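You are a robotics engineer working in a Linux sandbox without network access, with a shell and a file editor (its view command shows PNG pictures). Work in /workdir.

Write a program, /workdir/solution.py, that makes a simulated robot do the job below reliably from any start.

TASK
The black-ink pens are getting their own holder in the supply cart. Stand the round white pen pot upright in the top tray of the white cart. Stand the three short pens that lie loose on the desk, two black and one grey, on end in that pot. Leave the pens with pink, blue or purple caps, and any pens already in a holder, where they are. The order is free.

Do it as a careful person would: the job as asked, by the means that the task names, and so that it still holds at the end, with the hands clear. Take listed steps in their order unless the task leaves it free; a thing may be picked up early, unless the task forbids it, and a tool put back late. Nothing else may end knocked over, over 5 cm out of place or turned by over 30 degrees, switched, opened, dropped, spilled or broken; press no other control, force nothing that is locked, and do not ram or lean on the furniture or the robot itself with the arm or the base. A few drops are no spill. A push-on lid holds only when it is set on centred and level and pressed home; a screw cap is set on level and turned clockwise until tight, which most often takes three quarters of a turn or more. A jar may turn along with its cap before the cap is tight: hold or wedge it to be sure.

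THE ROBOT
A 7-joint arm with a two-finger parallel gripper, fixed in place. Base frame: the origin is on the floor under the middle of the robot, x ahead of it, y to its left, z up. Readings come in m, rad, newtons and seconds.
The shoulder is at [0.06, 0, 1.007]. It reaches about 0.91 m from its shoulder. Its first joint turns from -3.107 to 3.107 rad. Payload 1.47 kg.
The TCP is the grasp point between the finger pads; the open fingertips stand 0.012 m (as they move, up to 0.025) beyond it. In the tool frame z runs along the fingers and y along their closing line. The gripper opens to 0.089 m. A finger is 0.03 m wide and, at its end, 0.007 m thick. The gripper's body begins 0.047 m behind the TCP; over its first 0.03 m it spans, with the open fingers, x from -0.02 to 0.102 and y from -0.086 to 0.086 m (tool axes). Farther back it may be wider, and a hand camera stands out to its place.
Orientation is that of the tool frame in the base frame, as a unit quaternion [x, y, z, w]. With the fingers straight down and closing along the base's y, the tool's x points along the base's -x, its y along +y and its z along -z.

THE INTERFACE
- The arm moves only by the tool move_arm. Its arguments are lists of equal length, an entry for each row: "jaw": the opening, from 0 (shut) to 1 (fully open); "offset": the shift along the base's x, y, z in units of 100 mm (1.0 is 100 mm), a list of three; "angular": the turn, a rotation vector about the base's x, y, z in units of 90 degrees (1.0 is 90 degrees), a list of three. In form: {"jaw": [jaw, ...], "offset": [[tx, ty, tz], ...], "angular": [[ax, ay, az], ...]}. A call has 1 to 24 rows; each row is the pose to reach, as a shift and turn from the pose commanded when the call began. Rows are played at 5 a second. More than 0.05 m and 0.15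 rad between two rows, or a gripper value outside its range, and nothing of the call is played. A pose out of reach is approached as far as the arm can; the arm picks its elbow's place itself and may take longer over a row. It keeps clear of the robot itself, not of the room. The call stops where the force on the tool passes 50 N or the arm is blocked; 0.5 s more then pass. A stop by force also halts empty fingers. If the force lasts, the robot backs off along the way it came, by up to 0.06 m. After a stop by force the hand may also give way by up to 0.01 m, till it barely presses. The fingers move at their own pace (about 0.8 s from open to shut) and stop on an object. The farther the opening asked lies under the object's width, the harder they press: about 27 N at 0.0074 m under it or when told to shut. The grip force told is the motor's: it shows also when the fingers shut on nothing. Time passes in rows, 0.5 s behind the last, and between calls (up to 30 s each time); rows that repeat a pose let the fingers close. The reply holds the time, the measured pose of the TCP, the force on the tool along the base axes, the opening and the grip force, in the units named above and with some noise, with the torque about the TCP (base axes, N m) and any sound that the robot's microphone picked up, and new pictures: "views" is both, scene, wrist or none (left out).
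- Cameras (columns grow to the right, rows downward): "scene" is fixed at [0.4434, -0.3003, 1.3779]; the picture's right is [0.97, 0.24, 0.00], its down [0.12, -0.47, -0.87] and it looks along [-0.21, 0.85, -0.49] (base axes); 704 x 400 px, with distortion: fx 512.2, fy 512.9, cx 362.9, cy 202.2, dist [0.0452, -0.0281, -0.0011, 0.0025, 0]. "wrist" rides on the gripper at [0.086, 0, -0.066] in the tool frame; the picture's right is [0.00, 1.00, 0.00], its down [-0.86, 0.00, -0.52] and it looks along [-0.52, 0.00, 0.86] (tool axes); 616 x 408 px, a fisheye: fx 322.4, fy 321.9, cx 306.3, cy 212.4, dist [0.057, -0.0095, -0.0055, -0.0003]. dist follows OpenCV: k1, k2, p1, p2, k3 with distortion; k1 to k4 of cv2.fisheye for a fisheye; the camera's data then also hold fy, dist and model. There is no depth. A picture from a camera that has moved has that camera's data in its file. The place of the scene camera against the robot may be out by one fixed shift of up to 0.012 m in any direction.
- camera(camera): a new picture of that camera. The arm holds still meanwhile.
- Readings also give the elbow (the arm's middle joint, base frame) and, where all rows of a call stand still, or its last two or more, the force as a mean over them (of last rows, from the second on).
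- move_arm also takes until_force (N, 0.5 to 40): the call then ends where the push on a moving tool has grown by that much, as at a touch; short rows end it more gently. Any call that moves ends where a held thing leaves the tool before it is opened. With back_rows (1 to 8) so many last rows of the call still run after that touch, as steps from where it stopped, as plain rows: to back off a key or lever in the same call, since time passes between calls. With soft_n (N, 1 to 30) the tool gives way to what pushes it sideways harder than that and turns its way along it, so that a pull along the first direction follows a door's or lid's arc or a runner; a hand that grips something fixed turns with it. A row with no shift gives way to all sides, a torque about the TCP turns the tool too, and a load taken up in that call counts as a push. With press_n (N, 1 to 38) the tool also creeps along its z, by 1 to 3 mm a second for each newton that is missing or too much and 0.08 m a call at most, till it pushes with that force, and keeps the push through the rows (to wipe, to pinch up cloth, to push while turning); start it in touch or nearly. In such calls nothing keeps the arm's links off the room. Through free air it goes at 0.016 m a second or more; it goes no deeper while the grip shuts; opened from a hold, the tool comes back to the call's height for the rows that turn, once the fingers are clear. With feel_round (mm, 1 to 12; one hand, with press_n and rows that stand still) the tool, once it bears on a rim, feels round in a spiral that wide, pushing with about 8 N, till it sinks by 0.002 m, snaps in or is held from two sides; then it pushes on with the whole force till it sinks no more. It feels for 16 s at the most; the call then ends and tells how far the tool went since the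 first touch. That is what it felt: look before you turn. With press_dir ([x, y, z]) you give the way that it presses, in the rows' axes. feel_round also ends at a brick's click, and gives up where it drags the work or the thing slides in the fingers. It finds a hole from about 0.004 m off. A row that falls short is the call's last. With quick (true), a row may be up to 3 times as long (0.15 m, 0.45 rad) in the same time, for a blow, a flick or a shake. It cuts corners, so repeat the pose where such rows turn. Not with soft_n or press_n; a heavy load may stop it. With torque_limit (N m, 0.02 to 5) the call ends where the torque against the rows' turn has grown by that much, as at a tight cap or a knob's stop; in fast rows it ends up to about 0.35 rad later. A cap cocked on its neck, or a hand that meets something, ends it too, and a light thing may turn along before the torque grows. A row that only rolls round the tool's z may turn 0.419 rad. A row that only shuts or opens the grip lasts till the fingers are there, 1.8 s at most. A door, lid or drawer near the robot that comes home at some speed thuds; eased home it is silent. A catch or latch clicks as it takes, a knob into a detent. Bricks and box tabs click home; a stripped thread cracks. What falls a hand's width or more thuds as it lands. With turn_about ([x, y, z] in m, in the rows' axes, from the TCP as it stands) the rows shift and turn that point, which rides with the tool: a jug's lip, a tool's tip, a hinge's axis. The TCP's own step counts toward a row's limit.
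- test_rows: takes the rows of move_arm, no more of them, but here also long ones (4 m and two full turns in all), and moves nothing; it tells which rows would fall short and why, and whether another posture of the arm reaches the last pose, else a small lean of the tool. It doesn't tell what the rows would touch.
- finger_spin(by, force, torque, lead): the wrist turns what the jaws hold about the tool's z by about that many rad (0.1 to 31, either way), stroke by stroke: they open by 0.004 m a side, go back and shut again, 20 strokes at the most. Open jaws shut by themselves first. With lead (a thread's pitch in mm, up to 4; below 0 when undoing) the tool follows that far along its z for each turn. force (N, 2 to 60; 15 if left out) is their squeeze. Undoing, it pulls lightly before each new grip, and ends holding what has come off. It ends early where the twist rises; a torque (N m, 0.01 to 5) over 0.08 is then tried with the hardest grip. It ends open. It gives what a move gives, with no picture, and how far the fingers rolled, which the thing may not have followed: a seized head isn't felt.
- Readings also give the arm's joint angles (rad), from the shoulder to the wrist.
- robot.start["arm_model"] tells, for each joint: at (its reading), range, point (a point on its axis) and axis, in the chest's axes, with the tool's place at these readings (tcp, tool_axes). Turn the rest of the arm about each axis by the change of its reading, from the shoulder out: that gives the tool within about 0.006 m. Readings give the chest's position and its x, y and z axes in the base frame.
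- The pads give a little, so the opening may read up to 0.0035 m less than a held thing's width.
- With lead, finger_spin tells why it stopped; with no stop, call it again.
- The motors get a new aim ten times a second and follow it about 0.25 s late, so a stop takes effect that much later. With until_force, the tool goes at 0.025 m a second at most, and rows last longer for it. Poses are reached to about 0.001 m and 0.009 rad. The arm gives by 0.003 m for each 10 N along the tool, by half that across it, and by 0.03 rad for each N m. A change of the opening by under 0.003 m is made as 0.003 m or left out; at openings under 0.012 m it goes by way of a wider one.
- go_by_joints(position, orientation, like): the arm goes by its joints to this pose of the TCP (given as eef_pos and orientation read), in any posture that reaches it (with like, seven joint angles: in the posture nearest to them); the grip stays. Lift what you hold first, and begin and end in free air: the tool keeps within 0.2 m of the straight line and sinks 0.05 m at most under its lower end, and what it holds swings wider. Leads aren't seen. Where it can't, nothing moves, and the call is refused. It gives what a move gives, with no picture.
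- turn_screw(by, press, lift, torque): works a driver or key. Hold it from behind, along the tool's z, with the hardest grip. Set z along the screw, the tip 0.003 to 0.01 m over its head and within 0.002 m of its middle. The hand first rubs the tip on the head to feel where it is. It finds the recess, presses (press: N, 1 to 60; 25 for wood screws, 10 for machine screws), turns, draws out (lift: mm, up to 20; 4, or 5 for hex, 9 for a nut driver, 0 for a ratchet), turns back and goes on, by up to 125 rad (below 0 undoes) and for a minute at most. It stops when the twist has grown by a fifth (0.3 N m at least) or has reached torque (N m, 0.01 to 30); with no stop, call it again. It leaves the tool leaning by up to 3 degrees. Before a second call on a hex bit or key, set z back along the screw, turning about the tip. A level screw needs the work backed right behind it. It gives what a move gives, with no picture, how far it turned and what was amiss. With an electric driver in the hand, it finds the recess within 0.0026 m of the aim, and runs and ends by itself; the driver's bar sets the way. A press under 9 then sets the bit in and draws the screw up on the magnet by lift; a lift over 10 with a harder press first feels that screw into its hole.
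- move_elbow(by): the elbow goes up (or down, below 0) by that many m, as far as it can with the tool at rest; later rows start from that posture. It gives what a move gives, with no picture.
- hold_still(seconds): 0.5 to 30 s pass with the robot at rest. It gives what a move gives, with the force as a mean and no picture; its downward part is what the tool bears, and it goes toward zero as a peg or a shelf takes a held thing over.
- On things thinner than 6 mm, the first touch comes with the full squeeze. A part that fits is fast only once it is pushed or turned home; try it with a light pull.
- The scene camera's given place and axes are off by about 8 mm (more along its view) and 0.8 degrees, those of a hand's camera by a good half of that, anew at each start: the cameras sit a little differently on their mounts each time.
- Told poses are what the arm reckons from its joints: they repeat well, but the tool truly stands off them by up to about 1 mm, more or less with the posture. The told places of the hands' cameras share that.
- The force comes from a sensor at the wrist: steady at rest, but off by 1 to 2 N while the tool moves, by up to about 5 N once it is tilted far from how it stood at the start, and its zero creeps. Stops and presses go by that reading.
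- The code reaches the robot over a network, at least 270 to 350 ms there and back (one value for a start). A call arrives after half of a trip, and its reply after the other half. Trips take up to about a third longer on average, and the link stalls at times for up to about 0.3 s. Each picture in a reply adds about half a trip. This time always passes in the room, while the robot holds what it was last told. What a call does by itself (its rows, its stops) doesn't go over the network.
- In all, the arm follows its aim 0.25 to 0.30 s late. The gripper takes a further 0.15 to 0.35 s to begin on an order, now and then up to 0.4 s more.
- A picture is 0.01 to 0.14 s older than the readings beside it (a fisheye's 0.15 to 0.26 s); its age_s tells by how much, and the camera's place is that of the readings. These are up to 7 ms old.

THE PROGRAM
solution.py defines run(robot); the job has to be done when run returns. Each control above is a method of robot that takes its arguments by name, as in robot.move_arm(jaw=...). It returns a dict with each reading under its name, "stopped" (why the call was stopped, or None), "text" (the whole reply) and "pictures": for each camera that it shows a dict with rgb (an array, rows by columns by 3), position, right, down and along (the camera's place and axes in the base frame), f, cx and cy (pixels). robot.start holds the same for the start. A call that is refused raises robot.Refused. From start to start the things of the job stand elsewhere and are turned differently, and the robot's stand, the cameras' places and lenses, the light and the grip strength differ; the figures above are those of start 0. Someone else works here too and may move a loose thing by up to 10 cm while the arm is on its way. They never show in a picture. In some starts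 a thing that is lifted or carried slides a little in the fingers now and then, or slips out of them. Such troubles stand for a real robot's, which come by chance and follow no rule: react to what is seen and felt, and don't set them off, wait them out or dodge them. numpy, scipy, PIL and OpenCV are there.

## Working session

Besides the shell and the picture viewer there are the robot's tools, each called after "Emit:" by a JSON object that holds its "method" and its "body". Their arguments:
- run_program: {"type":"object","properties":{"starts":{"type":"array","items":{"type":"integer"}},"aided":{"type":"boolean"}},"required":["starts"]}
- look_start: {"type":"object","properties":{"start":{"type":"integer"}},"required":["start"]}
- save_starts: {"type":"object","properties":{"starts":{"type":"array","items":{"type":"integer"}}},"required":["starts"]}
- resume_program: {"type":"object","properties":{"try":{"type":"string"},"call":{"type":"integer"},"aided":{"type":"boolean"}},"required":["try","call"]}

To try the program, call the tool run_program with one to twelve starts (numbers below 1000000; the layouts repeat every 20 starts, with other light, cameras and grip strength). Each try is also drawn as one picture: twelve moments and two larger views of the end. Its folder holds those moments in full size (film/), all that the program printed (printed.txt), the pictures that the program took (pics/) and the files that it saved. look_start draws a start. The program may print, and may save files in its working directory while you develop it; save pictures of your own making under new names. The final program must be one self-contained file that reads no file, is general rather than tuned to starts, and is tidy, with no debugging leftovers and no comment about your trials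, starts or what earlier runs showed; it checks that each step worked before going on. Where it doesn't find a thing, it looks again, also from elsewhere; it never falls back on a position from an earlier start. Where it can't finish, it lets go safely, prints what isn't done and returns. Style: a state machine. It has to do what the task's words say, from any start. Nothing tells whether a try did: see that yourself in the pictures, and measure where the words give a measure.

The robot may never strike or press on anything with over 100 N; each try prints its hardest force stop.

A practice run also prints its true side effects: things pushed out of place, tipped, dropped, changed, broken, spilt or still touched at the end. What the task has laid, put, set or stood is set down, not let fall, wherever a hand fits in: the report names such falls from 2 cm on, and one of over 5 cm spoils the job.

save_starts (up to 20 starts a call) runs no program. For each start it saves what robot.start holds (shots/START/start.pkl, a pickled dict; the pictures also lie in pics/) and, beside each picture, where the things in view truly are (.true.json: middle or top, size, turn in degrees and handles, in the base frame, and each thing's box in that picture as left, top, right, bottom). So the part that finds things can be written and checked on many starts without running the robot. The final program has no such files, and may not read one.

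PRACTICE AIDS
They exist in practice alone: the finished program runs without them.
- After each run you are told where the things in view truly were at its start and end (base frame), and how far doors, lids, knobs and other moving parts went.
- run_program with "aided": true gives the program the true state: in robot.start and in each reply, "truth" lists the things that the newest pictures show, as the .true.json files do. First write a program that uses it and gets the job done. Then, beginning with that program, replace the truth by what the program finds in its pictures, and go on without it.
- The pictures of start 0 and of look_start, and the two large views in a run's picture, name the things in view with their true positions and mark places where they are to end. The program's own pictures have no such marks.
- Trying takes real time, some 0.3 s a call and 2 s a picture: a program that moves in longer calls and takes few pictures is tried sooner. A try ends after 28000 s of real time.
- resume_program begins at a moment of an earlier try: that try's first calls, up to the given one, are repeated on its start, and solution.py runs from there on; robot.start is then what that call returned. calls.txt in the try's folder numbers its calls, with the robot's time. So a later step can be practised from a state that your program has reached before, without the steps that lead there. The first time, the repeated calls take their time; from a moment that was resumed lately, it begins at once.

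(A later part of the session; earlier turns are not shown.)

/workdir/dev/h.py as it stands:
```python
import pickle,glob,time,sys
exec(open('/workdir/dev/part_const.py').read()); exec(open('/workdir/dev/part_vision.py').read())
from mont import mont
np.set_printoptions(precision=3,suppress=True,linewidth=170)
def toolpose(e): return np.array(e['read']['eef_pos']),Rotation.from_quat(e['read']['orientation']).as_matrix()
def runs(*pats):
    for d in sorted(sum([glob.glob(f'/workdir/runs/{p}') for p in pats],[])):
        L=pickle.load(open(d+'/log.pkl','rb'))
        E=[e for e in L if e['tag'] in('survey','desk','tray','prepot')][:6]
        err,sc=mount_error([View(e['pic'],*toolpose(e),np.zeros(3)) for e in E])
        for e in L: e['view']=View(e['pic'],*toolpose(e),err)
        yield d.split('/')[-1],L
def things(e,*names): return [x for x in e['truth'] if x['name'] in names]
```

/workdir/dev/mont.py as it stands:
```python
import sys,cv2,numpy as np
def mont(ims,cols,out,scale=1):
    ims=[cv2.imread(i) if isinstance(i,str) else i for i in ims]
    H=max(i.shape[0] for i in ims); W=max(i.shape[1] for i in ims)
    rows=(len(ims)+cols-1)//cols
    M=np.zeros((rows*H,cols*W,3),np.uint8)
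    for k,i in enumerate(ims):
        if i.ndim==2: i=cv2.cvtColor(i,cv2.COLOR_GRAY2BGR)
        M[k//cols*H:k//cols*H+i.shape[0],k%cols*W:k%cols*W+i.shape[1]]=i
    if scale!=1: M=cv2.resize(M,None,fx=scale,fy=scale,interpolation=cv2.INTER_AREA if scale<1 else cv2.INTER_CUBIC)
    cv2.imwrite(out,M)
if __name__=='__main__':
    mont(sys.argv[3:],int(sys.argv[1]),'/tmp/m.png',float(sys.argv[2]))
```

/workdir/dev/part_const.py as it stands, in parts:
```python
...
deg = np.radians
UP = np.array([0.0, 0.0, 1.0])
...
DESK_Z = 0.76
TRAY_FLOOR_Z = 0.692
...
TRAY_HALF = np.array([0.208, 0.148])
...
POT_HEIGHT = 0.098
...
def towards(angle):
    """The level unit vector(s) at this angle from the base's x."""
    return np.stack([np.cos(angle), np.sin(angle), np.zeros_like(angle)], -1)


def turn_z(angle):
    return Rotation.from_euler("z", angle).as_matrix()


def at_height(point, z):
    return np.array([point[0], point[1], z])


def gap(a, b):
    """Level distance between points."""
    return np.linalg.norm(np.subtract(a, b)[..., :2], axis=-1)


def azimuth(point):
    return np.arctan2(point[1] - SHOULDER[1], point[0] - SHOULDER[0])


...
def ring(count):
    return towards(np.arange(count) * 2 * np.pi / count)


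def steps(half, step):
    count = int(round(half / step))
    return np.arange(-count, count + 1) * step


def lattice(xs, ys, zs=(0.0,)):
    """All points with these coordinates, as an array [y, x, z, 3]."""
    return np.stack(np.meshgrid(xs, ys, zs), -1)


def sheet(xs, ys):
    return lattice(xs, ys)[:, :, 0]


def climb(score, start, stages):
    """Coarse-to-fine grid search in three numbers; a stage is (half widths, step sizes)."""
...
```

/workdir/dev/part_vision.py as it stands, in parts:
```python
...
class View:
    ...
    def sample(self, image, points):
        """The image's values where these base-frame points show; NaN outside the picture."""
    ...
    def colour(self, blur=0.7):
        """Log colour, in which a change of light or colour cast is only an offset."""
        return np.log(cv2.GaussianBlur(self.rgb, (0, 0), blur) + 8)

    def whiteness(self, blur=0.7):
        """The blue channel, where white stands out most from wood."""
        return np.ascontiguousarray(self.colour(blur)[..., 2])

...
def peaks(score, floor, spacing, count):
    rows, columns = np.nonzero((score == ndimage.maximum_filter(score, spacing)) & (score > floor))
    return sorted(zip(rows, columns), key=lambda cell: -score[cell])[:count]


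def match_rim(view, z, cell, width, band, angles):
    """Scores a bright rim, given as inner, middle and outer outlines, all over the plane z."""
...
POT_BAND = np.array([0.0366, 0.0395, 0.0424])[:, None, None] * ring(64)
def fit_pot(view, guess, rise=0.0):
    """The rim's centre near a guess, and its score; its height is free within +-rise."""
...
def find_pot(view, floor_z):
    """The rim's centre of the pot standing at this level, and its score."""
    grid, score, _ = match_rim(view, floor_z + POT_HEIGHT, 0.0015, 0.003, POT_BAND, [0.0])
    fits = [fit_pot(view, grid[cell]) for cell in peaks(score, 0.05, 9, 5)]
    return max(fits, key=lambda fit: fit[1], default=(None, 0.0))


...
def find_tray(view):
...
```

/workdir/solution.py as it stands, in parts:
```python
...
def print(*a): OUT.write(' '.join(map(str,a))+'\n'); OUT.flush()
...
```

View /tmp/a.png

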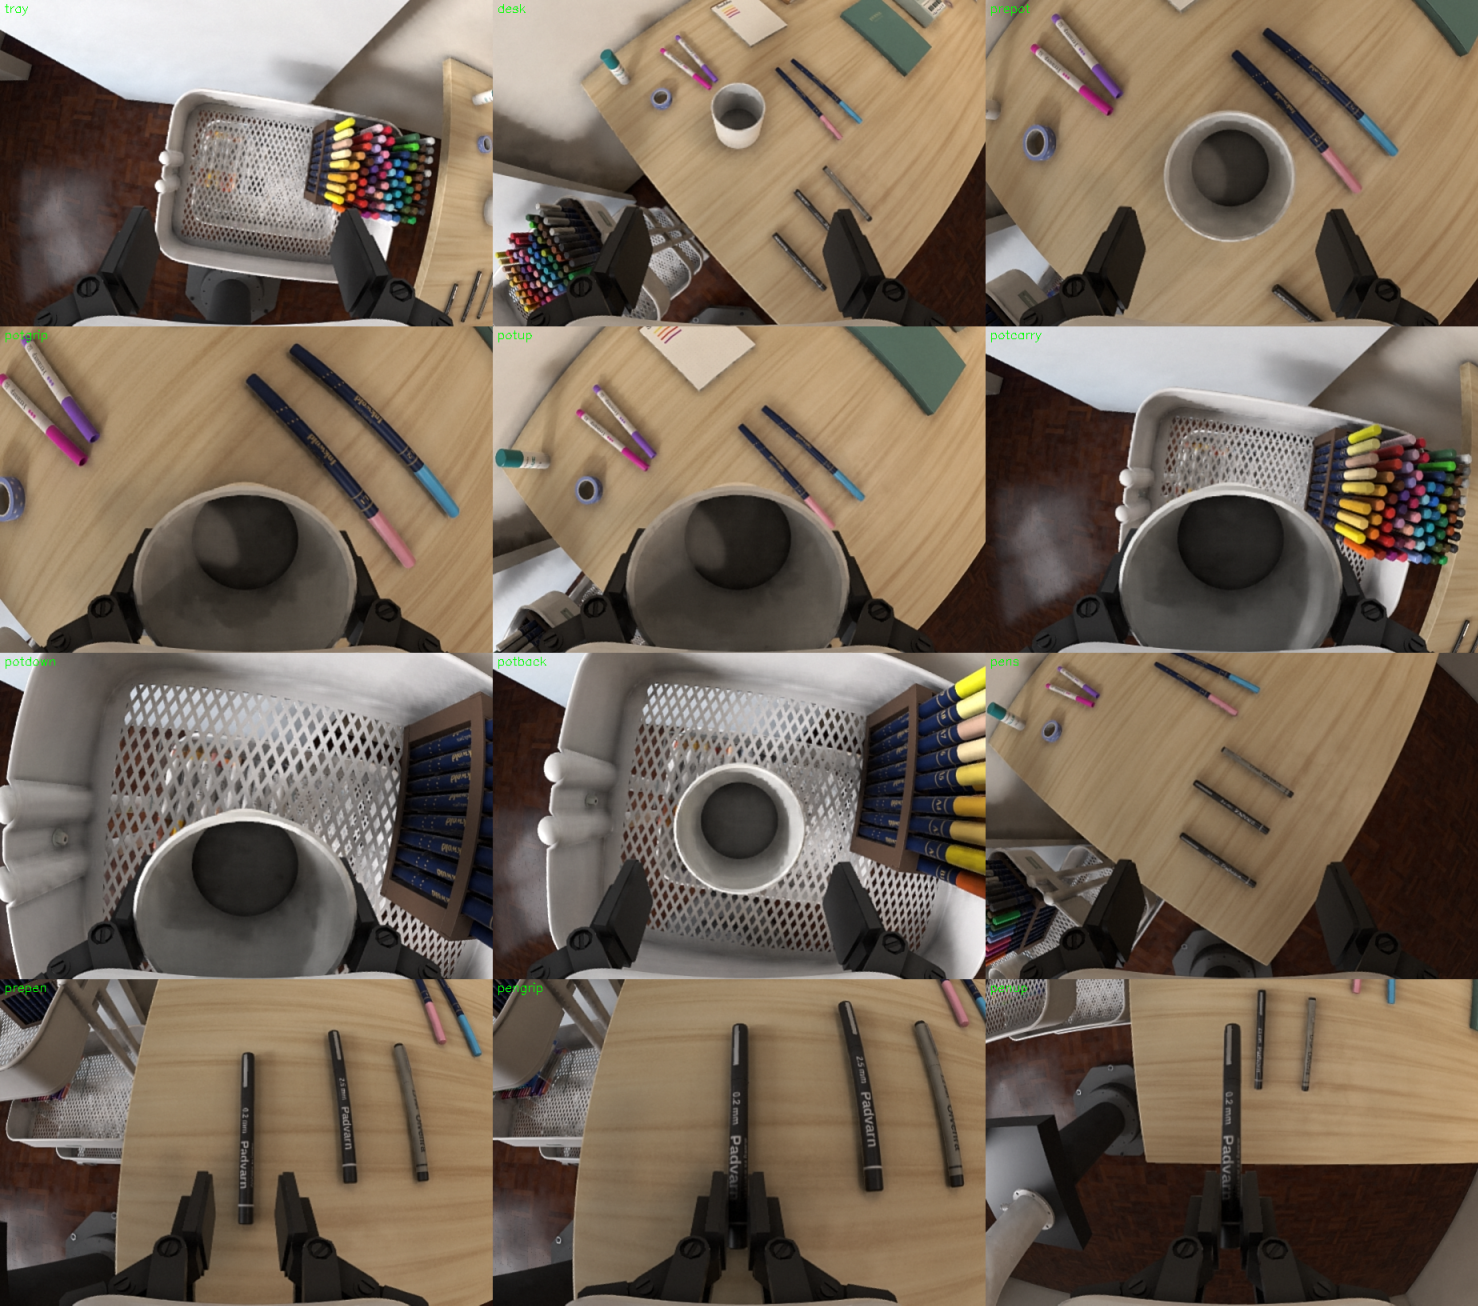

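View /tmp/b.png

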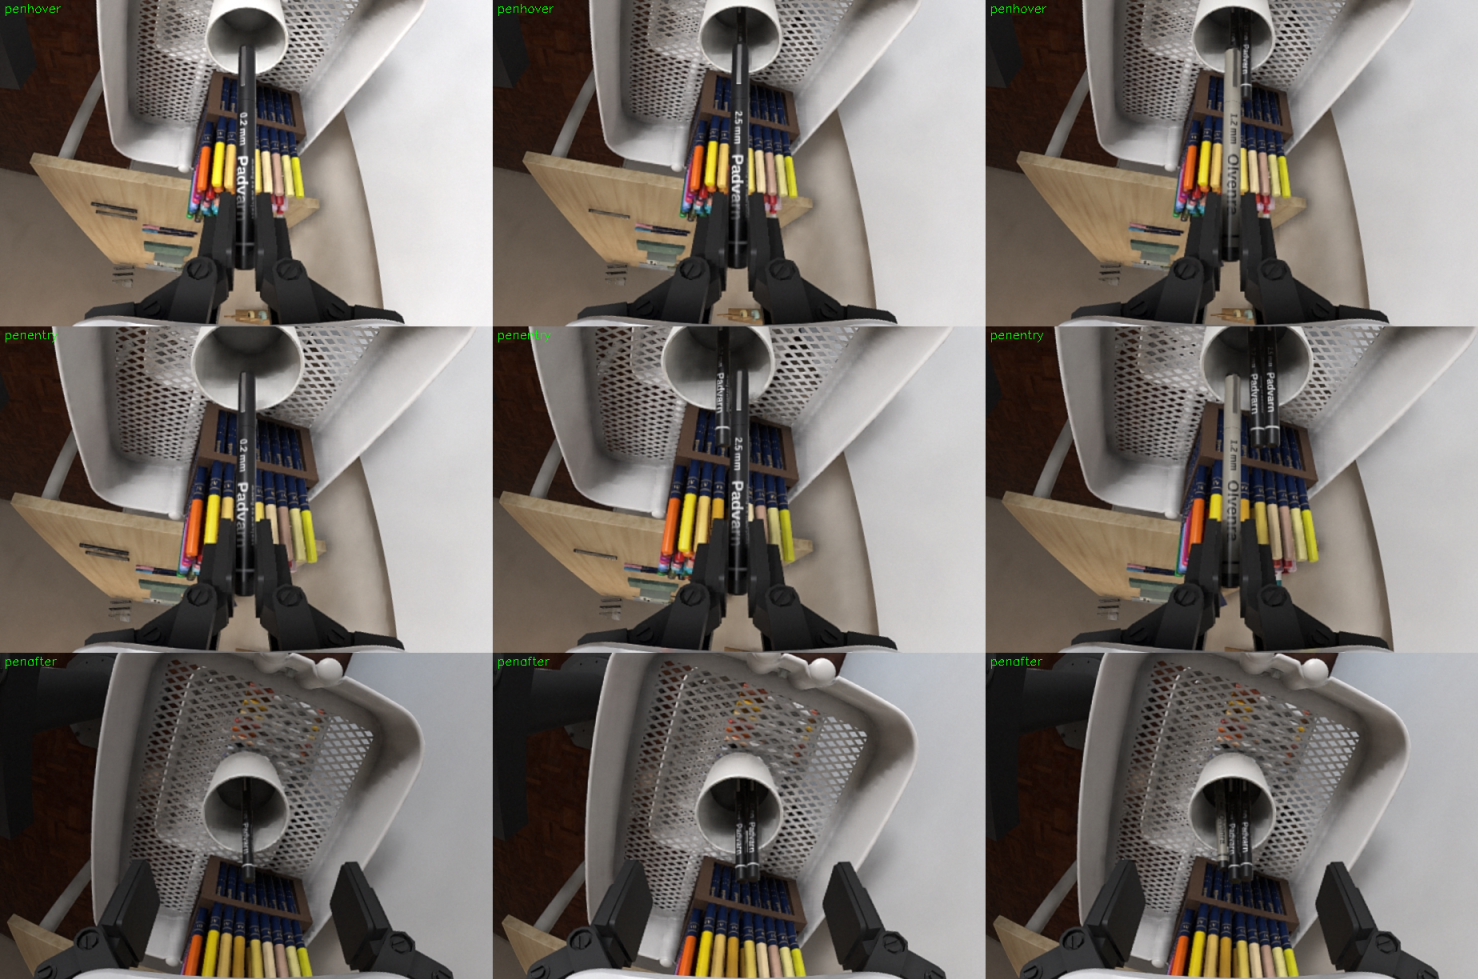

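```bash
cd /workdir/dev; cat > t3.py <<'EOF'
from h import *
Hold = namedtuple("Hold","point slant reach")
def pen_axis(slant): return np.stack([np.sin(slant), np.zeros_like(slant), np.cos(slant)], -1)
def pen_print(view, hold, changes):
    turn, slide, sink = np.transpose(changes)
    slant = hold.slant + turn
    along = np.arange(-0.01, hold.reach - 0.002, 0.001) + slide[:, None]
    top = hold.point + (0.005-sink[:,None]) * pen_axis(slant + np.pi / 2)
    line = top[:, None] + along[..., None] * pen_axis(slant)[:, None]
    points = line[:, :, None] + sheet([0.0], steps(0.003, 0.0015))[:, 0]
    image = view.colour(0.8).mean(2)
    strip = np.nan_to_num(view.sample(image, points @ view.frame.T + view.tcp))
    strip = (strip - ndimage.uniform_filter1d(strip, 15, axis=1)).reshape(len(changes), -1)
    return strip / (np.linalg.norm(strip, axis=1, keepdims=True) + 1e-6)
def track(view, ref, hold):
    known = pen_print(ref, hold, np.zeros((1, 3)))[0]
    return climb(lambda c: pen_print(view, hold, c) @ known, [-0.45,0,0], [((0.7,0.018,0),(0.02,0.001,1)),((0.03,0.002,0),(0.005,0.0005,1))])
for n,L in runs('005_start[3-9]'):
    for e in L:
        v=e['view']; tag=e['tag']
        if tag in('pengrip','penlift','penup','penhover','penentry'):
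            P=[x for x in things(e,'drawing pen','fineliner') if abs(((np.array(x['centre'])-v.tcp)@v.frame)[1])<0.004 and np.linalg.norm(np.array(x['centre'])-v.tcp)<0.08]
            rel=((np.array(P[0]['centre'])-v.tcp)@v.frame) if P else np.zeros(3)
        if tag=='pengrip':
            ref=v; hold=Hold(np.array([-0.015,0,0.0245])+0.0045*pen_axis(deg(135)),deg(45),0.122); rel0=rel
            print('\n',n[4:],P[0]['name'][:4],end=': ')
        if tag in('penlift','penup','penhover','penentry'):
            t0=time.time(); c,s=track(v,ref,hold)
            d=rel-rel0; 
            print(f"{np.degrees(c[0]):5.1f} {c[1]*1000:4.1f} s{s:.2f} [{np.degrees(d@pen_axis(deg(135))/0.045):4.1f} {d@pen_axis(deg(45))*1000:4.1f}]",end=' |')
print(time.time()-t0)
EOF
python t3.py
```

```text
 start3 draw:   0.0  0.0 s0.97 [-1.0  0.7] | -0.6 -0.5 s0.93 [-1.2  0.6] | -3.4 -1.5 s0.49 [-4.0 -0.4] | -3.7 -1.0 s0.52 [-3.3  0.6] |
 start3 draw:   0.3  0.0 s0.96 [-0.1 -0.1] |  0.0 -0.5 s0.91 [-0.4  0.5] | -1.7 -1.5 s0.67 [-1.8 -0.9] | -1.4 -1.5 s0.49 [-2.2 -0.7] |
 start3 fine:  -0.3  0.0 s0.96 [-0.1  0.3] | -0.3 -0.5 s0.78 [ 0.2  0.3] | -3.7 -1.0 s0.43 [-3.8 -0.4] | -3.7 -1.0 s0.44 [-4.4 -0.1] |
 start4 draw:   0.0  0.0 s0.96 [-0.8  0.1] | -0.3 -1.0 s0.93 [-1.6  0.1] |  0.3 -0.5 s0.81 [-1.3 -0.2] | -0.0 -0.5 s0.83 [-1.7 -0.3] |
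 start4 draw:   0.6  0.0 s0.95 [-1.2 -0.2] | -0.6 -0.5 s0.95 [-1.4  0.0] |  0.3 -0.5 s0.86 [-1.6 -0.1] | -0.0 -0.5 s0.87 [-1.3 -0.6] |
 start4 fine:   0.3 -0.5 s0.91 [ 0.5 -0.1] | -0.6 -1.0 s0.88 [-1.3  0.1] |  0.0 -0.5 s0.72 [-0.9  0.1] | -0.0 -0.5 s0.71 [-0.5  0.4] |
 start5 draw:   0.3 -0.5 s0.95 [-0.0  0.3] | -1.4 -0.5 s0.83 [-1.0  0.6] | -0.6  0.0 s0.80 [-1.1  0.4] | -0.3  0.0 s0.82 [-0.4  0.7] |
 start5 draw:   0.0  0.0 s0.88 [-0.5  0.0] | -0.3 -0.5 s0.90 [-0.5  0.2] | -0.9  0.5 s0.80 [-0.4  1.6] | -0.9 -0.5 s0.80 [-0.3  0.7] |
 start5 fine:   0.3 -0.5 s0.94 [ 0.5 -0.1] | -0.3 -0.5 s0.76 [ 0.2  1.7] |  0.3 -0.5 s0.58 [ 0.4  1.2] |  0.3  0.0 s0.52 [ 0.7  0.6] |
 start6 draw:   0.0  0.5 s0.97 [ 0.1  0.3] |  0.3  0.0 s0.90 [-0.7  1.0] | -0.9 -2.0 s0.77 [-0.5  0.9] | -1.1 -2.0 s0.78 [-0.7  0.8] |
 start6 draw:   0.0  0.0 s0.95 [-0.6 -0.4] |  0.3 -0.5 s0.95 [-1.4  0.5] | -1.1 -1.5 s0.76 [ 0.2  1.3] | -0.9 -2.0 s0.79 [-0.8  0.7] |
 start6 fine:  -0.3  0.5 s0.93 [ 0.6  0.4] |  0.3 -1.5 s0.90 [-0.2  0.9] | -0.3 -2.5 s0.53 [-0.0  1.3] | -0.3 -2.0 s0.54 [ 0.8  1.8] |
 start7 draw:  -0.9  0.0 s0.94 [-0.8  0.4] |  0.0 -1.0 s0.90 [-0.3 -0.2] | -0.0 -1.5 s0.54 [-1.2  0.1] | -0.3 -1.5 s0.48 [-0.1  0.4] |
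 start7 draw:   0.0  0.5 s0.91 [ 0.5  0.0] | -0.3 -0.5 s0.89 [-0.4  0.8] | -5.2 -1.0 s0.47 [-4.9  0.0] | -4.9 -1.0 s0.51 [-4.2 -0.2] |
 start7 fine:   0.3  0.0 s0.96 [ 0.9 -1.1] | -2.0 -0.5 s0.75 [-1.6  0.2] |-30.4 -9.0 s0.29 [-0.9 -0.1] |-31.2 -8.5 s0.28 [-1.8  0.0] |
 start8 draw:   0.3  0.0 s0.97 [ 0.2 -0.2] | -0.0 -1.0 s0.90 [-0.4  0.3] | -1.1 -0.5 s0.52 [-1.8  0.4] | -1.1 -1.0 s0.51 [-1.5 -0.2] |
 start8 draw:   0.3  0.0 s0.97 [ 0.6  0.5] | -0.3 -0.5 s0.92 [-0.5  0.9] |  0.0 -0.5 s0.75 [-0.2  0.8] | -0.3 -1.0 s0.72 [ 0.7 -0.2] |
 start8 fine:   0.3  0.0 s0.91 [ 0.2  0.5] | -0.3 -0.5 s0.73 [-0.5  1.0] | -3.4 -0.5 s0.50 [-2.4  0.7] | -3.2 -0.5 s0.49 [-2.3  0.6] |
 start9 draw:  -0.0  0.0 s0.95 [-0.6  0.6] |  0.0 -0.5 s0.91 [-1.2  0.8] | -1.7 -2.0 s0.75 [-1.8  0.7] | -1.4 -1.5 s0.75 [-1.8  0.5] |
 start9 draw:  -0.3  0.0 s0.94 [-0.2 -0.4] |  0.9 -1.0 s0.89 [-0.0 -0.2] | -0.9 -2.5 s0.72 [-1.6  0.1] | -0.9 -2.5 s0.71 [-1.6 -0.6] |
 start9 fine:   0.3  0.0 s0.89 [ 0.6  0.8] |  0.0 -1.0 s0.82 [-0.0  0.5] | -0.6 -3.0 s0.53 [-0.5  0.4] | -0.9 -2.5 s0.49 [-0.5  0.4] |0.5084388256072998
```

```bash
cd /workdir/dev; cat > t4.py <<'EOF'
from h import *
for n,L in runs('005_start*'):
    print(n[4:],end=': ')
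    for e in L:
        v=e['view']; tag=e['tag']
        if tag in('potgrip','potlift','potup','potcarry','potdown') and things(e,'pen pot'):
            t=np.array(things(e,'pen pot')[0]['centre'])+[0,0,0.049]
            if tag=='potgrip': rel=t-v.tcp; rel=rel@v.frame
            g=v.tcp+v.frame@rel
            c,s=fit_pot(v,g-UP*0.02,0.026)
            print(f"{tag[3:]} {(g-c)[2]*1000:.0f}/{(g-t)[2]*1000:.0f} s{s:.2f}",end=' | ')
    print()
EOF
python t4.py; grep -n "left the\|see pot\|^lift\|^down\|^carry" ../runs/005_start0/out.txt | cut -c1-200 | head -20
```

```text
start0: grip -1/0 s0.47 | lift 30/31 s0.57 | up 28/29 s0.57 | carry 32/31 s0.49 | down 24/77 s0.22 | 
start3: grip 4/0 s0.37 | lift 4/1 s0.34 | up 2/-0 s0.34 | carry 0/-0 s0.38 | down 2/0 s0.43 | 
start4: grip 3/0 s0.52 | lift 2/-1 s0.51 | up 2/2 s0.49 | carry 1/1 s0.49 | down 1/0 s0.50 | 
start5: grip 2/0 s0.54 | lift 2/-0 s0.50 | up 0/-1 s0.49 | carry 0/0 s0.51 | down 1/1 s0.51 | 
start6: grip 0/0 s0.49 | lift -0/-1 s0.46 | up 0/-0 s0.46 | carry -0/-0 s0.43 | down 0/0 s0.46 | 
start7: grip -1/0 s0.38 | lift 1/-0 s0.35 | up 3/-1 s0.35 | carry 2/-0 s0.40 | down 3/-0 s0.45 | 
start8: grip -1/0 s0.34 | lift -1/0 s0.34 | up 5/0 s0.29 | carry -0/-0 s0.38 | down 0/0 s0.41 | 
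start9: grip 0/0 s0.44 | lift -0/-0 s0.41 | up 0/-0 s0.39 | carry -1/-0 s0.36 | down 0/0 s0.41 | 
12:    see potgrip pen pot [0.491, 0.637, 0.809] -87.0 0 tool [-10.8  -0.2  20.9]
13:lift 34.6 [0.4908, 0.6372, 0.8722] e [-0.2  0.2 -0. ] F [-0.2, 0.0, -1.1] op 0.0816 26.8 [ 0.89  0.84  0.13  1.27 -0.15  0.55  0.08]  
14:    see potlift pen pot [0.49, 0.637, 0.818] -89.0 0 tool [-25.8  -0.5  47.7]
15:lift 37.3 [0.4907, 0.6371, 0.9999] e [-0.3  0.1 -0.1] F [0.1, 0.0, -1.3] op 0.0816 25.9 [ 0.89  0.74  0.15  1.07 -0.13  0.85  0.06]  
16:    see potup pen pot [0.49, 0.636, 0.947] -89.0 0 tool [-25.8   0.1  46.2]
17:carry 43.3 [-0.0701, 0.5996, 0.9994] e [-0.1 -0.4 -0.6] F [0.0, -0.3, -1.3] op 0.0812 24.9 [ 1.27  0.18  0.54  1.95 -0.17  0.56  0.11]  
18:    see potcarry pen pot [-0.07, 0.599, 0.945] -47.0 1 tool [-26.1  -0.2  47.7]
19:down 46.4 [-0.0697, 0.5997, 0.841] e [ 0.3 -0.3 30. ] F [-0.1, -0.1, -0.2] op 0.0488 2.4 [ 1.48  0.44  0.27  2.08 -0.46  0.17  0.35] stopped in row 9: the held thing left the tool; the commande thu
22:    see potset pen pot [-0.069, 0.596, 0.742] -51.0 0 tool [-30.7  -0.5  50.1]
24:    see potback pen pot [-0.064, 0.568, 0.815] -51.0 0 tool [-30.6  -0.9  49.7]
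42:lift 77.9 [0.5349, 0.3413, 0.8501] e [-0.1 -2.6 -7.2] F [-0.2, -0.1, -1.1] op 0.0068 27.2 [ 0.59  0.43 -0.19  1.99  1.29  0.85 -2.12]  
45:lift 80.7 [0.5349, 0.341, 1.0506] e [ 0.  -0.3  0.6] F [-0.1, 0.0, -1.0] op 0.0068 27.1 [ 0.86  0.35 -0.35  1.38  0.19  1.38 -1.06]  
47:carry 86.5 [-0.0874, 0.5585, 1.0502] e [-0.5 -0.1  0.2] F [0.0, 0.1, -0.7] op 0.0064 26.8 [ 1.86  0.35  0.21  1.43 -0.56  1.45 -1.38]  
52:in 95.7 [-0.0631, 0.5675, 0.8411] e [ 0.7 -0.6  0.2] F [0.1, -0.2, 0.2] op 0.0 21.6 [ 1.82  0.52  0.14  1.75 -0.69  0.99 -1.16] stopped in row 19: the held thing left the tool; the command thud
67:lift 122.7 [0.3839, 0.3807, 0.8295] e [-1.  -0.2 -0.1] F [-0.1, -0.5, -0.6] op 0.0108 27.1 [ 0.54  0.31  0.07  2.2   1.11  0.87 -2.28]  
69:lift 125.9 [0.4225, 0.4259, 1.0501] e [-0.9 -0.2  0.1] F [-0.1, -0.3, -0.1] op 0.0108 26.4 [ 0.79  0.25  0.04  1.5   0.08  1.36 -1.2 ]  
71:carry 130.6 [-0.0875, 0.5587, 1.0497] e [-0.6  0.1 -0.3] F [0.3, 0.0, 0.2] op 0.0108 27.0 [ 1.65  0.38  0.48  1.42 -0.66  1.49 -1.33]  
94:lift 171.9 [0.5465, 0.3418, 0.83] e [-0.4  0.2  0.3] F [-0.1, -0.2, -0.6] op 0.0112 26.6 [ 0.38  0.49  0.06  1.95  1.19  0.74 -2.1 ]  
97:lift 175.1 [0.547, 0.3416, 1.0499] e [ 0.1  0.  -0.1] F [0.0, 0.0, 0.0] op 0.0112 26.7 [ 0.69  0.38 -0.14  1.32  0.12  1.4  -1.04]  
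99:carry 180.9 [-0.0867, 0.5588, 1.0499] e [ 0.2  0.2 -0.1] F [0.1, 0.1, 0.2] op 0.0112 27.1 [ 1.74  0.36  0.36  1.42 -0.62  1.47 -1.36]  
```

```bash
cd /workdir/dev; cat > t3.py <<'EOF'
from h import *
Hold = namedtuple("Hold","point slant reach")
def pen_axis(slant): return np.stack([np.sin(slant), np.zeros_like(slant), np.cos(slant)], -1)
def pen_print(view, hold, changes, image, mode):
    turn, slide, side = np.transpose(changes)
    slant = hold.slant + turn
    along = np.arange(mode['from'], hold.reach - 0.002, 0.001) + slide[:, None]
    top = hold.point + 0.005 * pen_axis(slant + np.pi / 2)
    line = top[:, None] + along[..., None] * (pen_axis(slant)+side[:,None]*[0,1,0])[:, None]
    points = line[:, :, None] + sheet([0.0], steps(mode['w'], 0.001))[:, 0]
    strip = np.nan_to_num(view.sample(image, points @ view.frame.T + view.tcp))
    if mode['1d']: strip=strip.mean(2)
    strip = (strip - ndimage.uniform_filter1d(strip, mode['hp'], axis=1)).reshape(len(changes), -1)
    return strip / (np.linalg.norm(strip, axis=1, keepdims=True) + 1e-6)
def track(view, ref, hold, mode):
    known = pen_print(ref, hold, np.zeros((1, 3)),ref.colour(mode['blur']).mean(2),mode)[0]
    im=view.colour(mode['blur']).mean(2)
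    c=np.array([-0.45,0,0])+lattice(steps(0.7,0.02),steps(0.018,0.001),steps(mode['side'],0.01)).reshape(-1,3)
    s=pen_print(view, hold, c,im,mode) @ known
    near=(abs(c[:,0]+0.03)<0.12)&(abs(c[:,1])<0.005)
    return s[near].max(), s[~near].max()
pairs=[]
for n,L in runs('005_start[3-9]'):
    for e in L:
        if e['tag']=='pengrip': ref=e['view']
        if e['tag']=='penhover': pairs.append((e['view'],ref))
hold=Hold(np.array([-0.015,0,0.0245])+0.0045*pen_axis(deg(135)),deg(45),0.122)
base={'from':-0.01,'w':0.003,'1d':0,'hp':15,'blur':0.8,'side':0}
for ch in [{},{'1d':1},{'from':0.01},{'from':0.01,'w':0.004},{'from':0.01,'hp':41},{'from':0.01,'blur':1.5,'hp':25},{'from':0.01,'side':0.02},{'from':0.01,'1d':1,'hp':31,'w':0.004}]:
    R=np.array([track(v,r,hold,{**base,**ch}) for v,r in pairs])
    print(ch,'true',np.sort(R[:,0])[[0,1,2,10]],'false max',R[:,1].max().round(2),'margin',np.sort(R[:,0]-R[:,1])[[0,1,2,10]])
ims=[]
for v,r in pairs[::3]+pairs[14:15]: ims+=[r.rgb[30:330,270:345,::-1].astype(np.uint8),v.rgb[30:330,270:345,::-1].astype(np.uint8)]
mont(ims,16,'/tmp/m.png',1.4)
EOF
python t3.py
```

```text
{} true [0.27  0.405 0.46  0.631] false max 0.5 margin [-0.03   0.013  0.037  0.212]
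{'1d': 1} true [0.429 0.465 0.531 0.753] false max 0.67 margin [-0.046 -0.045  0.049  0.218]
{'from': 0.01} true [0.366 0.485 0.494 0.733] false max 0.49 margin [0.065 0.122 0.156 0.32 ]
{'from': 0.01, 'w': 0.004} true [0.347 0.47  0.487 0.703] false max 0.51 margin [0.049 0.089 0.158 0.304]
{'from': 0.01, 'hp': 41} true [0.566 0.596 0.603 0.798] false max 0.71 margin [0.021 0.067 0.084 0.163]
{'from': 0.01, 'blur': 1.5, 'hp': 25} true [0.609 0.648 0.662 0.79 ] false max 0.67 margin [0.045 0.075 0.089 0.163]
{'from': 0.01, 'side': 0.02} true [0.591 0.641 0.662 0.767] false max 0.53 margin [0.182 0.194 0.245 0.341]
{'from': 0.01, '1d': 1, 'hp': 31, 'w': 0.004} true [0.831 0.849 0.869 0.893] false max 0.84 margin [0.033 0.083 0.085 0.196]
```

View /tmp/m.png

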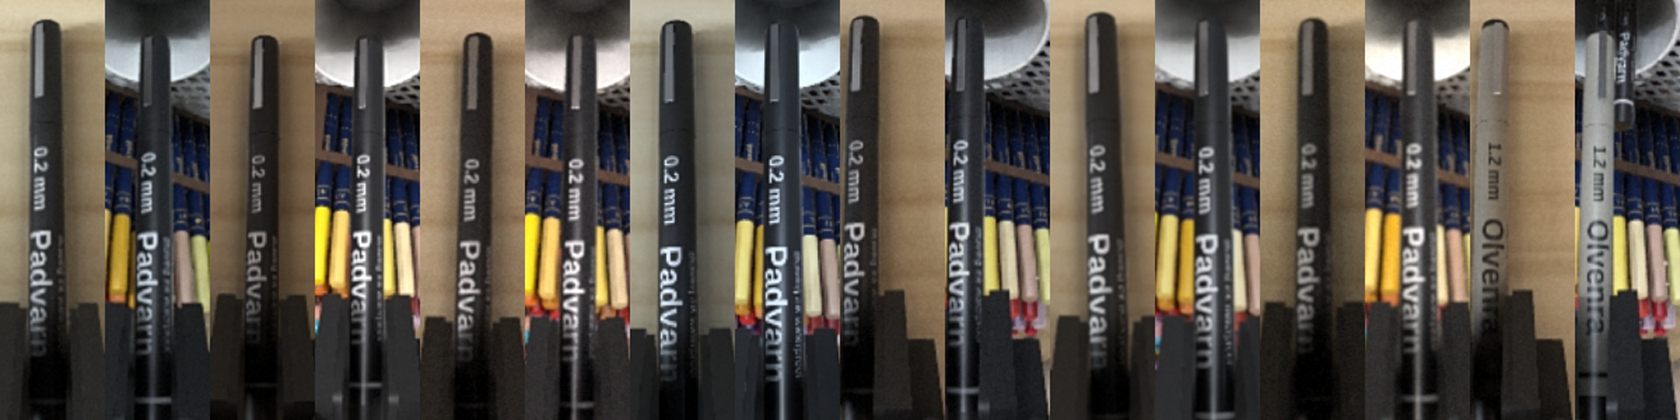

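```bash
cd /workdir/dev; cat > t5.py <<'EOF'
from h import *
def free_spot(view, tray):
    cell = 0.004
    local = sheet(*(steps(half - 0.02, cell) for half in TRAY_HALF))
    grid = local @ turn_z(tray.angle).T + at_height(tray.centre, TRAY_FLOOR_Z)
    white = ndimage.grey_closing(np.nan_to_num(view.sample(view.colour().min(2), grid)), 5)
    bare = ndimage.binary_opening(white > np.percentile(white, 70) - 0.7, iterations=2)
    bare = ~ndimage.binary_opening(~bare, iterations=2)
    room = ndimage.distance_transform_edt(np.pad(bare, 1))[1:-1, 1:-1] * cell
    best = room > room.max() - cell
    return local[best].mean(0), room.max(), bare
ims=[]
for n,L in runs('005_start*','004_start*'):
    for e in L:
        if e['tag']=='tray':
            v=e['view']; t=find_tray(v); s,r,b=free_spot(v,t); print(n,s*np.sign(towards(t.angle)@towards(azimuth(t.centre)-np.pi/2)),round(r,3),round(t.score,2)); ims.append(b.astype(np.uint8)*255)
mont(ims,4,'/tmp/m.png',2)
def cover(view,rim):
    out=[]
    band=np.array([0.0388,0.0395,0.0402])[:,None,None]*ring(240)+rim
    w=view.sample(view.whiteness(0.5),band).max(0)
    env=ndimage.grey_closing(w,61,mode='wrap')
    for thr in (0.25,0.35,0.5):
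        m=ndimage.grey_opening(ndimage.grey_closing((env-w>thr)*1,5,mode='wrap'),5,mode='wrap')
        out.append(round(m.mean()*2*np.pi*0.0395/0.011,1))
    return out
for n,L in runs('005_start[3-9]','004_start[125]'):
    print(n,end=' ')
    for e in L:
        if e['tag'] in('potback','penafter') and things(e,'pen pot'):
            c,s=find_pot(e['view'],TRAY_FLOOR_Z); print(*cover(e['view'],c),f's{s:.2f}',end=' | ')
    print()
def potcol(view,rim):
    col=view.colour()
    inside=view.sample(col,np.array([0.01,0.02,0.03])[:,None,None]*ring(24)+rim).reshape(-1,3)
    around=view.sample(col,np.array([0.06,0.07])[:,None,None]*ring(24)+rim).reshape(-1,3)
    b=lambda c:np.nanmedian(c[:,2]-c[:,0])
    return b(inside)-b(around), b(around), np.nanmedian(inside.mean(1))-np.nanmedian(around.mean(1))
T=[];F=[]
for n,L in runs('005_start[3-9]','004_start[125]'):
    for e in L:
        if e['tag'] in('survey','desk','tray','pens'):
            v=e['view']; grid, score, _ = match_rim(v, DESK_Z + POT_HEIGHT, 0.0015, 0.003, POT_BAND, [0.0])
            for cell in peaks(score, 0.05, 9, 5):
                c,s=fit_pot(v, grid[cell]); p=[x for x in things(e,'pen pot') if x['centre'][2]>0.8]
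                (T if p and gap(c,p[0]['centre'])<0.015 else F).append([s,*potcol(v,c)])
T=np.array(T);F=np.array(F); T=T[T[:,0]>0.25]; print(len(T),np.sort(T,0)[[0,1,len(T)//2,-1]]); F=F[(F[:,1]>0.1)]; print(F[np.argsort(-F[:,0])[:8]])
EOF
python t5.py 2>&1 | grep -v Warn
```

```text
004_start1 [-0.067 -0.002  0.   ] 0.124 0.64
004_start17 [-0.064  0.005  0.   ] 0.12 0.57
004_start2 [-0.067 -0.002 -0.   ] 0.124 0.58
004_start5 [-0.065 -0.001  0.   ] 0.124 0.58
005_start0 [-0.067 -0.002  0.   ] 0.124 0.53
005_start3 [-0.067 -0.002 -0.   ] 0.124 0.57
005_start4 [-0.067 -0.001  0.   ] 0.124 0.58
005_start5 [-0.067 -0.002  0.   ] 0.124 0.53
005_start6 [-0.066 -0.001  0.   ] 0.124 0.51
005_start7 [-0.067 -0.002  0.   ] 0.124 0.56
005_start8 [-0.067 -0.002  0.   ] 0.124 0.51
005_start9 [-0.063  0.009  0.   ] 0.121 0.53
004_start1 0.0 0.0 0.0 s0.81 | 1.2 1.2 1.0 s0.70 | 17.8 14.7 6.8 s0.23 | 10.9 9.0 5.3 s0.22 | 
004_start2 0.0 0.0 0.0 s0.85 | 1.4 1.1 1.0 s0.64 | 10.2 9.3 6.9 s0.22 | 11.3 9.0 7.3 s0.22 | 
004_start5 0.0 0.0 0.0 s0.69 | 10.3 9.9 8.8 s0.19 | 5.5 2.9 2.7 s0.23 | 10.0 9.7 8.2 s0.23 | 
005_start3 0.0 0.0 0.0 s0.83 | 1.1 1.0 1.0 s0.65 | 2.2 2.2 2.2 s0.61 | 3.4 3.2 3.0 s0.57 | 
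005_start4 0.0 0.0 0.0 s0.84 | 1.5 1.0 1.0 s0.70 | 2.2 2.2 2.2 s0.71 | 3.3 3.2 2.4 s0.66 | 
005_start5 0.0 0.0 0.0 s0.78 | 1.4 1.2 1.0 s0.64 | 2.4 2.2 2.1 s0.65 | 3.2 3.1 2.4 s0.60 | 
005_start6 0.0 0.0 0.0 s0.72 | 1.1 1.1 1.0 s0.58 | 2.2 2.1 2.1 s0.57 | 3.3 3.1 2.4 s0.51 | 
005_start7 0.0 0.0 0.0 s0.86 | 1.3 1.1 1.0 s0.69 | 2.4 2.3 2.2 s0.69 | 3.4 3.1 2.8 s0.66 | 
005_start8 0.0 0.0 0.0 s0.83 | 1.3 1.1 1.0 s0.65 | 2.1 2.1 1.6 s0.62 | 3.2 3.1 2.9 s0.58 | 
005_start9 0.0 0.0 0.0 s0.82 | 1.2 1.0 1.0 s0.62 | 2.3 2.3 2.1 s0.57 | 3.6 3.2 2.4 s0.55 | 
28 [[ 0.305  0.19  -0.437 -0.869]
 [ 0.371  0.211 -0.425 -0.832]
 [ 0.501  0.265 -0.335 -0.539]
 [ 0.735  0.34  -0.147 -0.236]]
[[ 0.352  0.282 -0.345  0.664]
 [ 0.346  0.217 -0.159 -0.025]
 [ 0.329  0.268 -0.223  0.044]
 [ 0.318  0.418 -0.409  0.31 ]
 [ 0.315  0.163 -0.145  0.847]
 [ 0.312  0.249 -0.351  0.192]
 [ 0.31   0.274 -0.355  0.754]
 [ 0.301  0.277 -0.302  0.256]]
```

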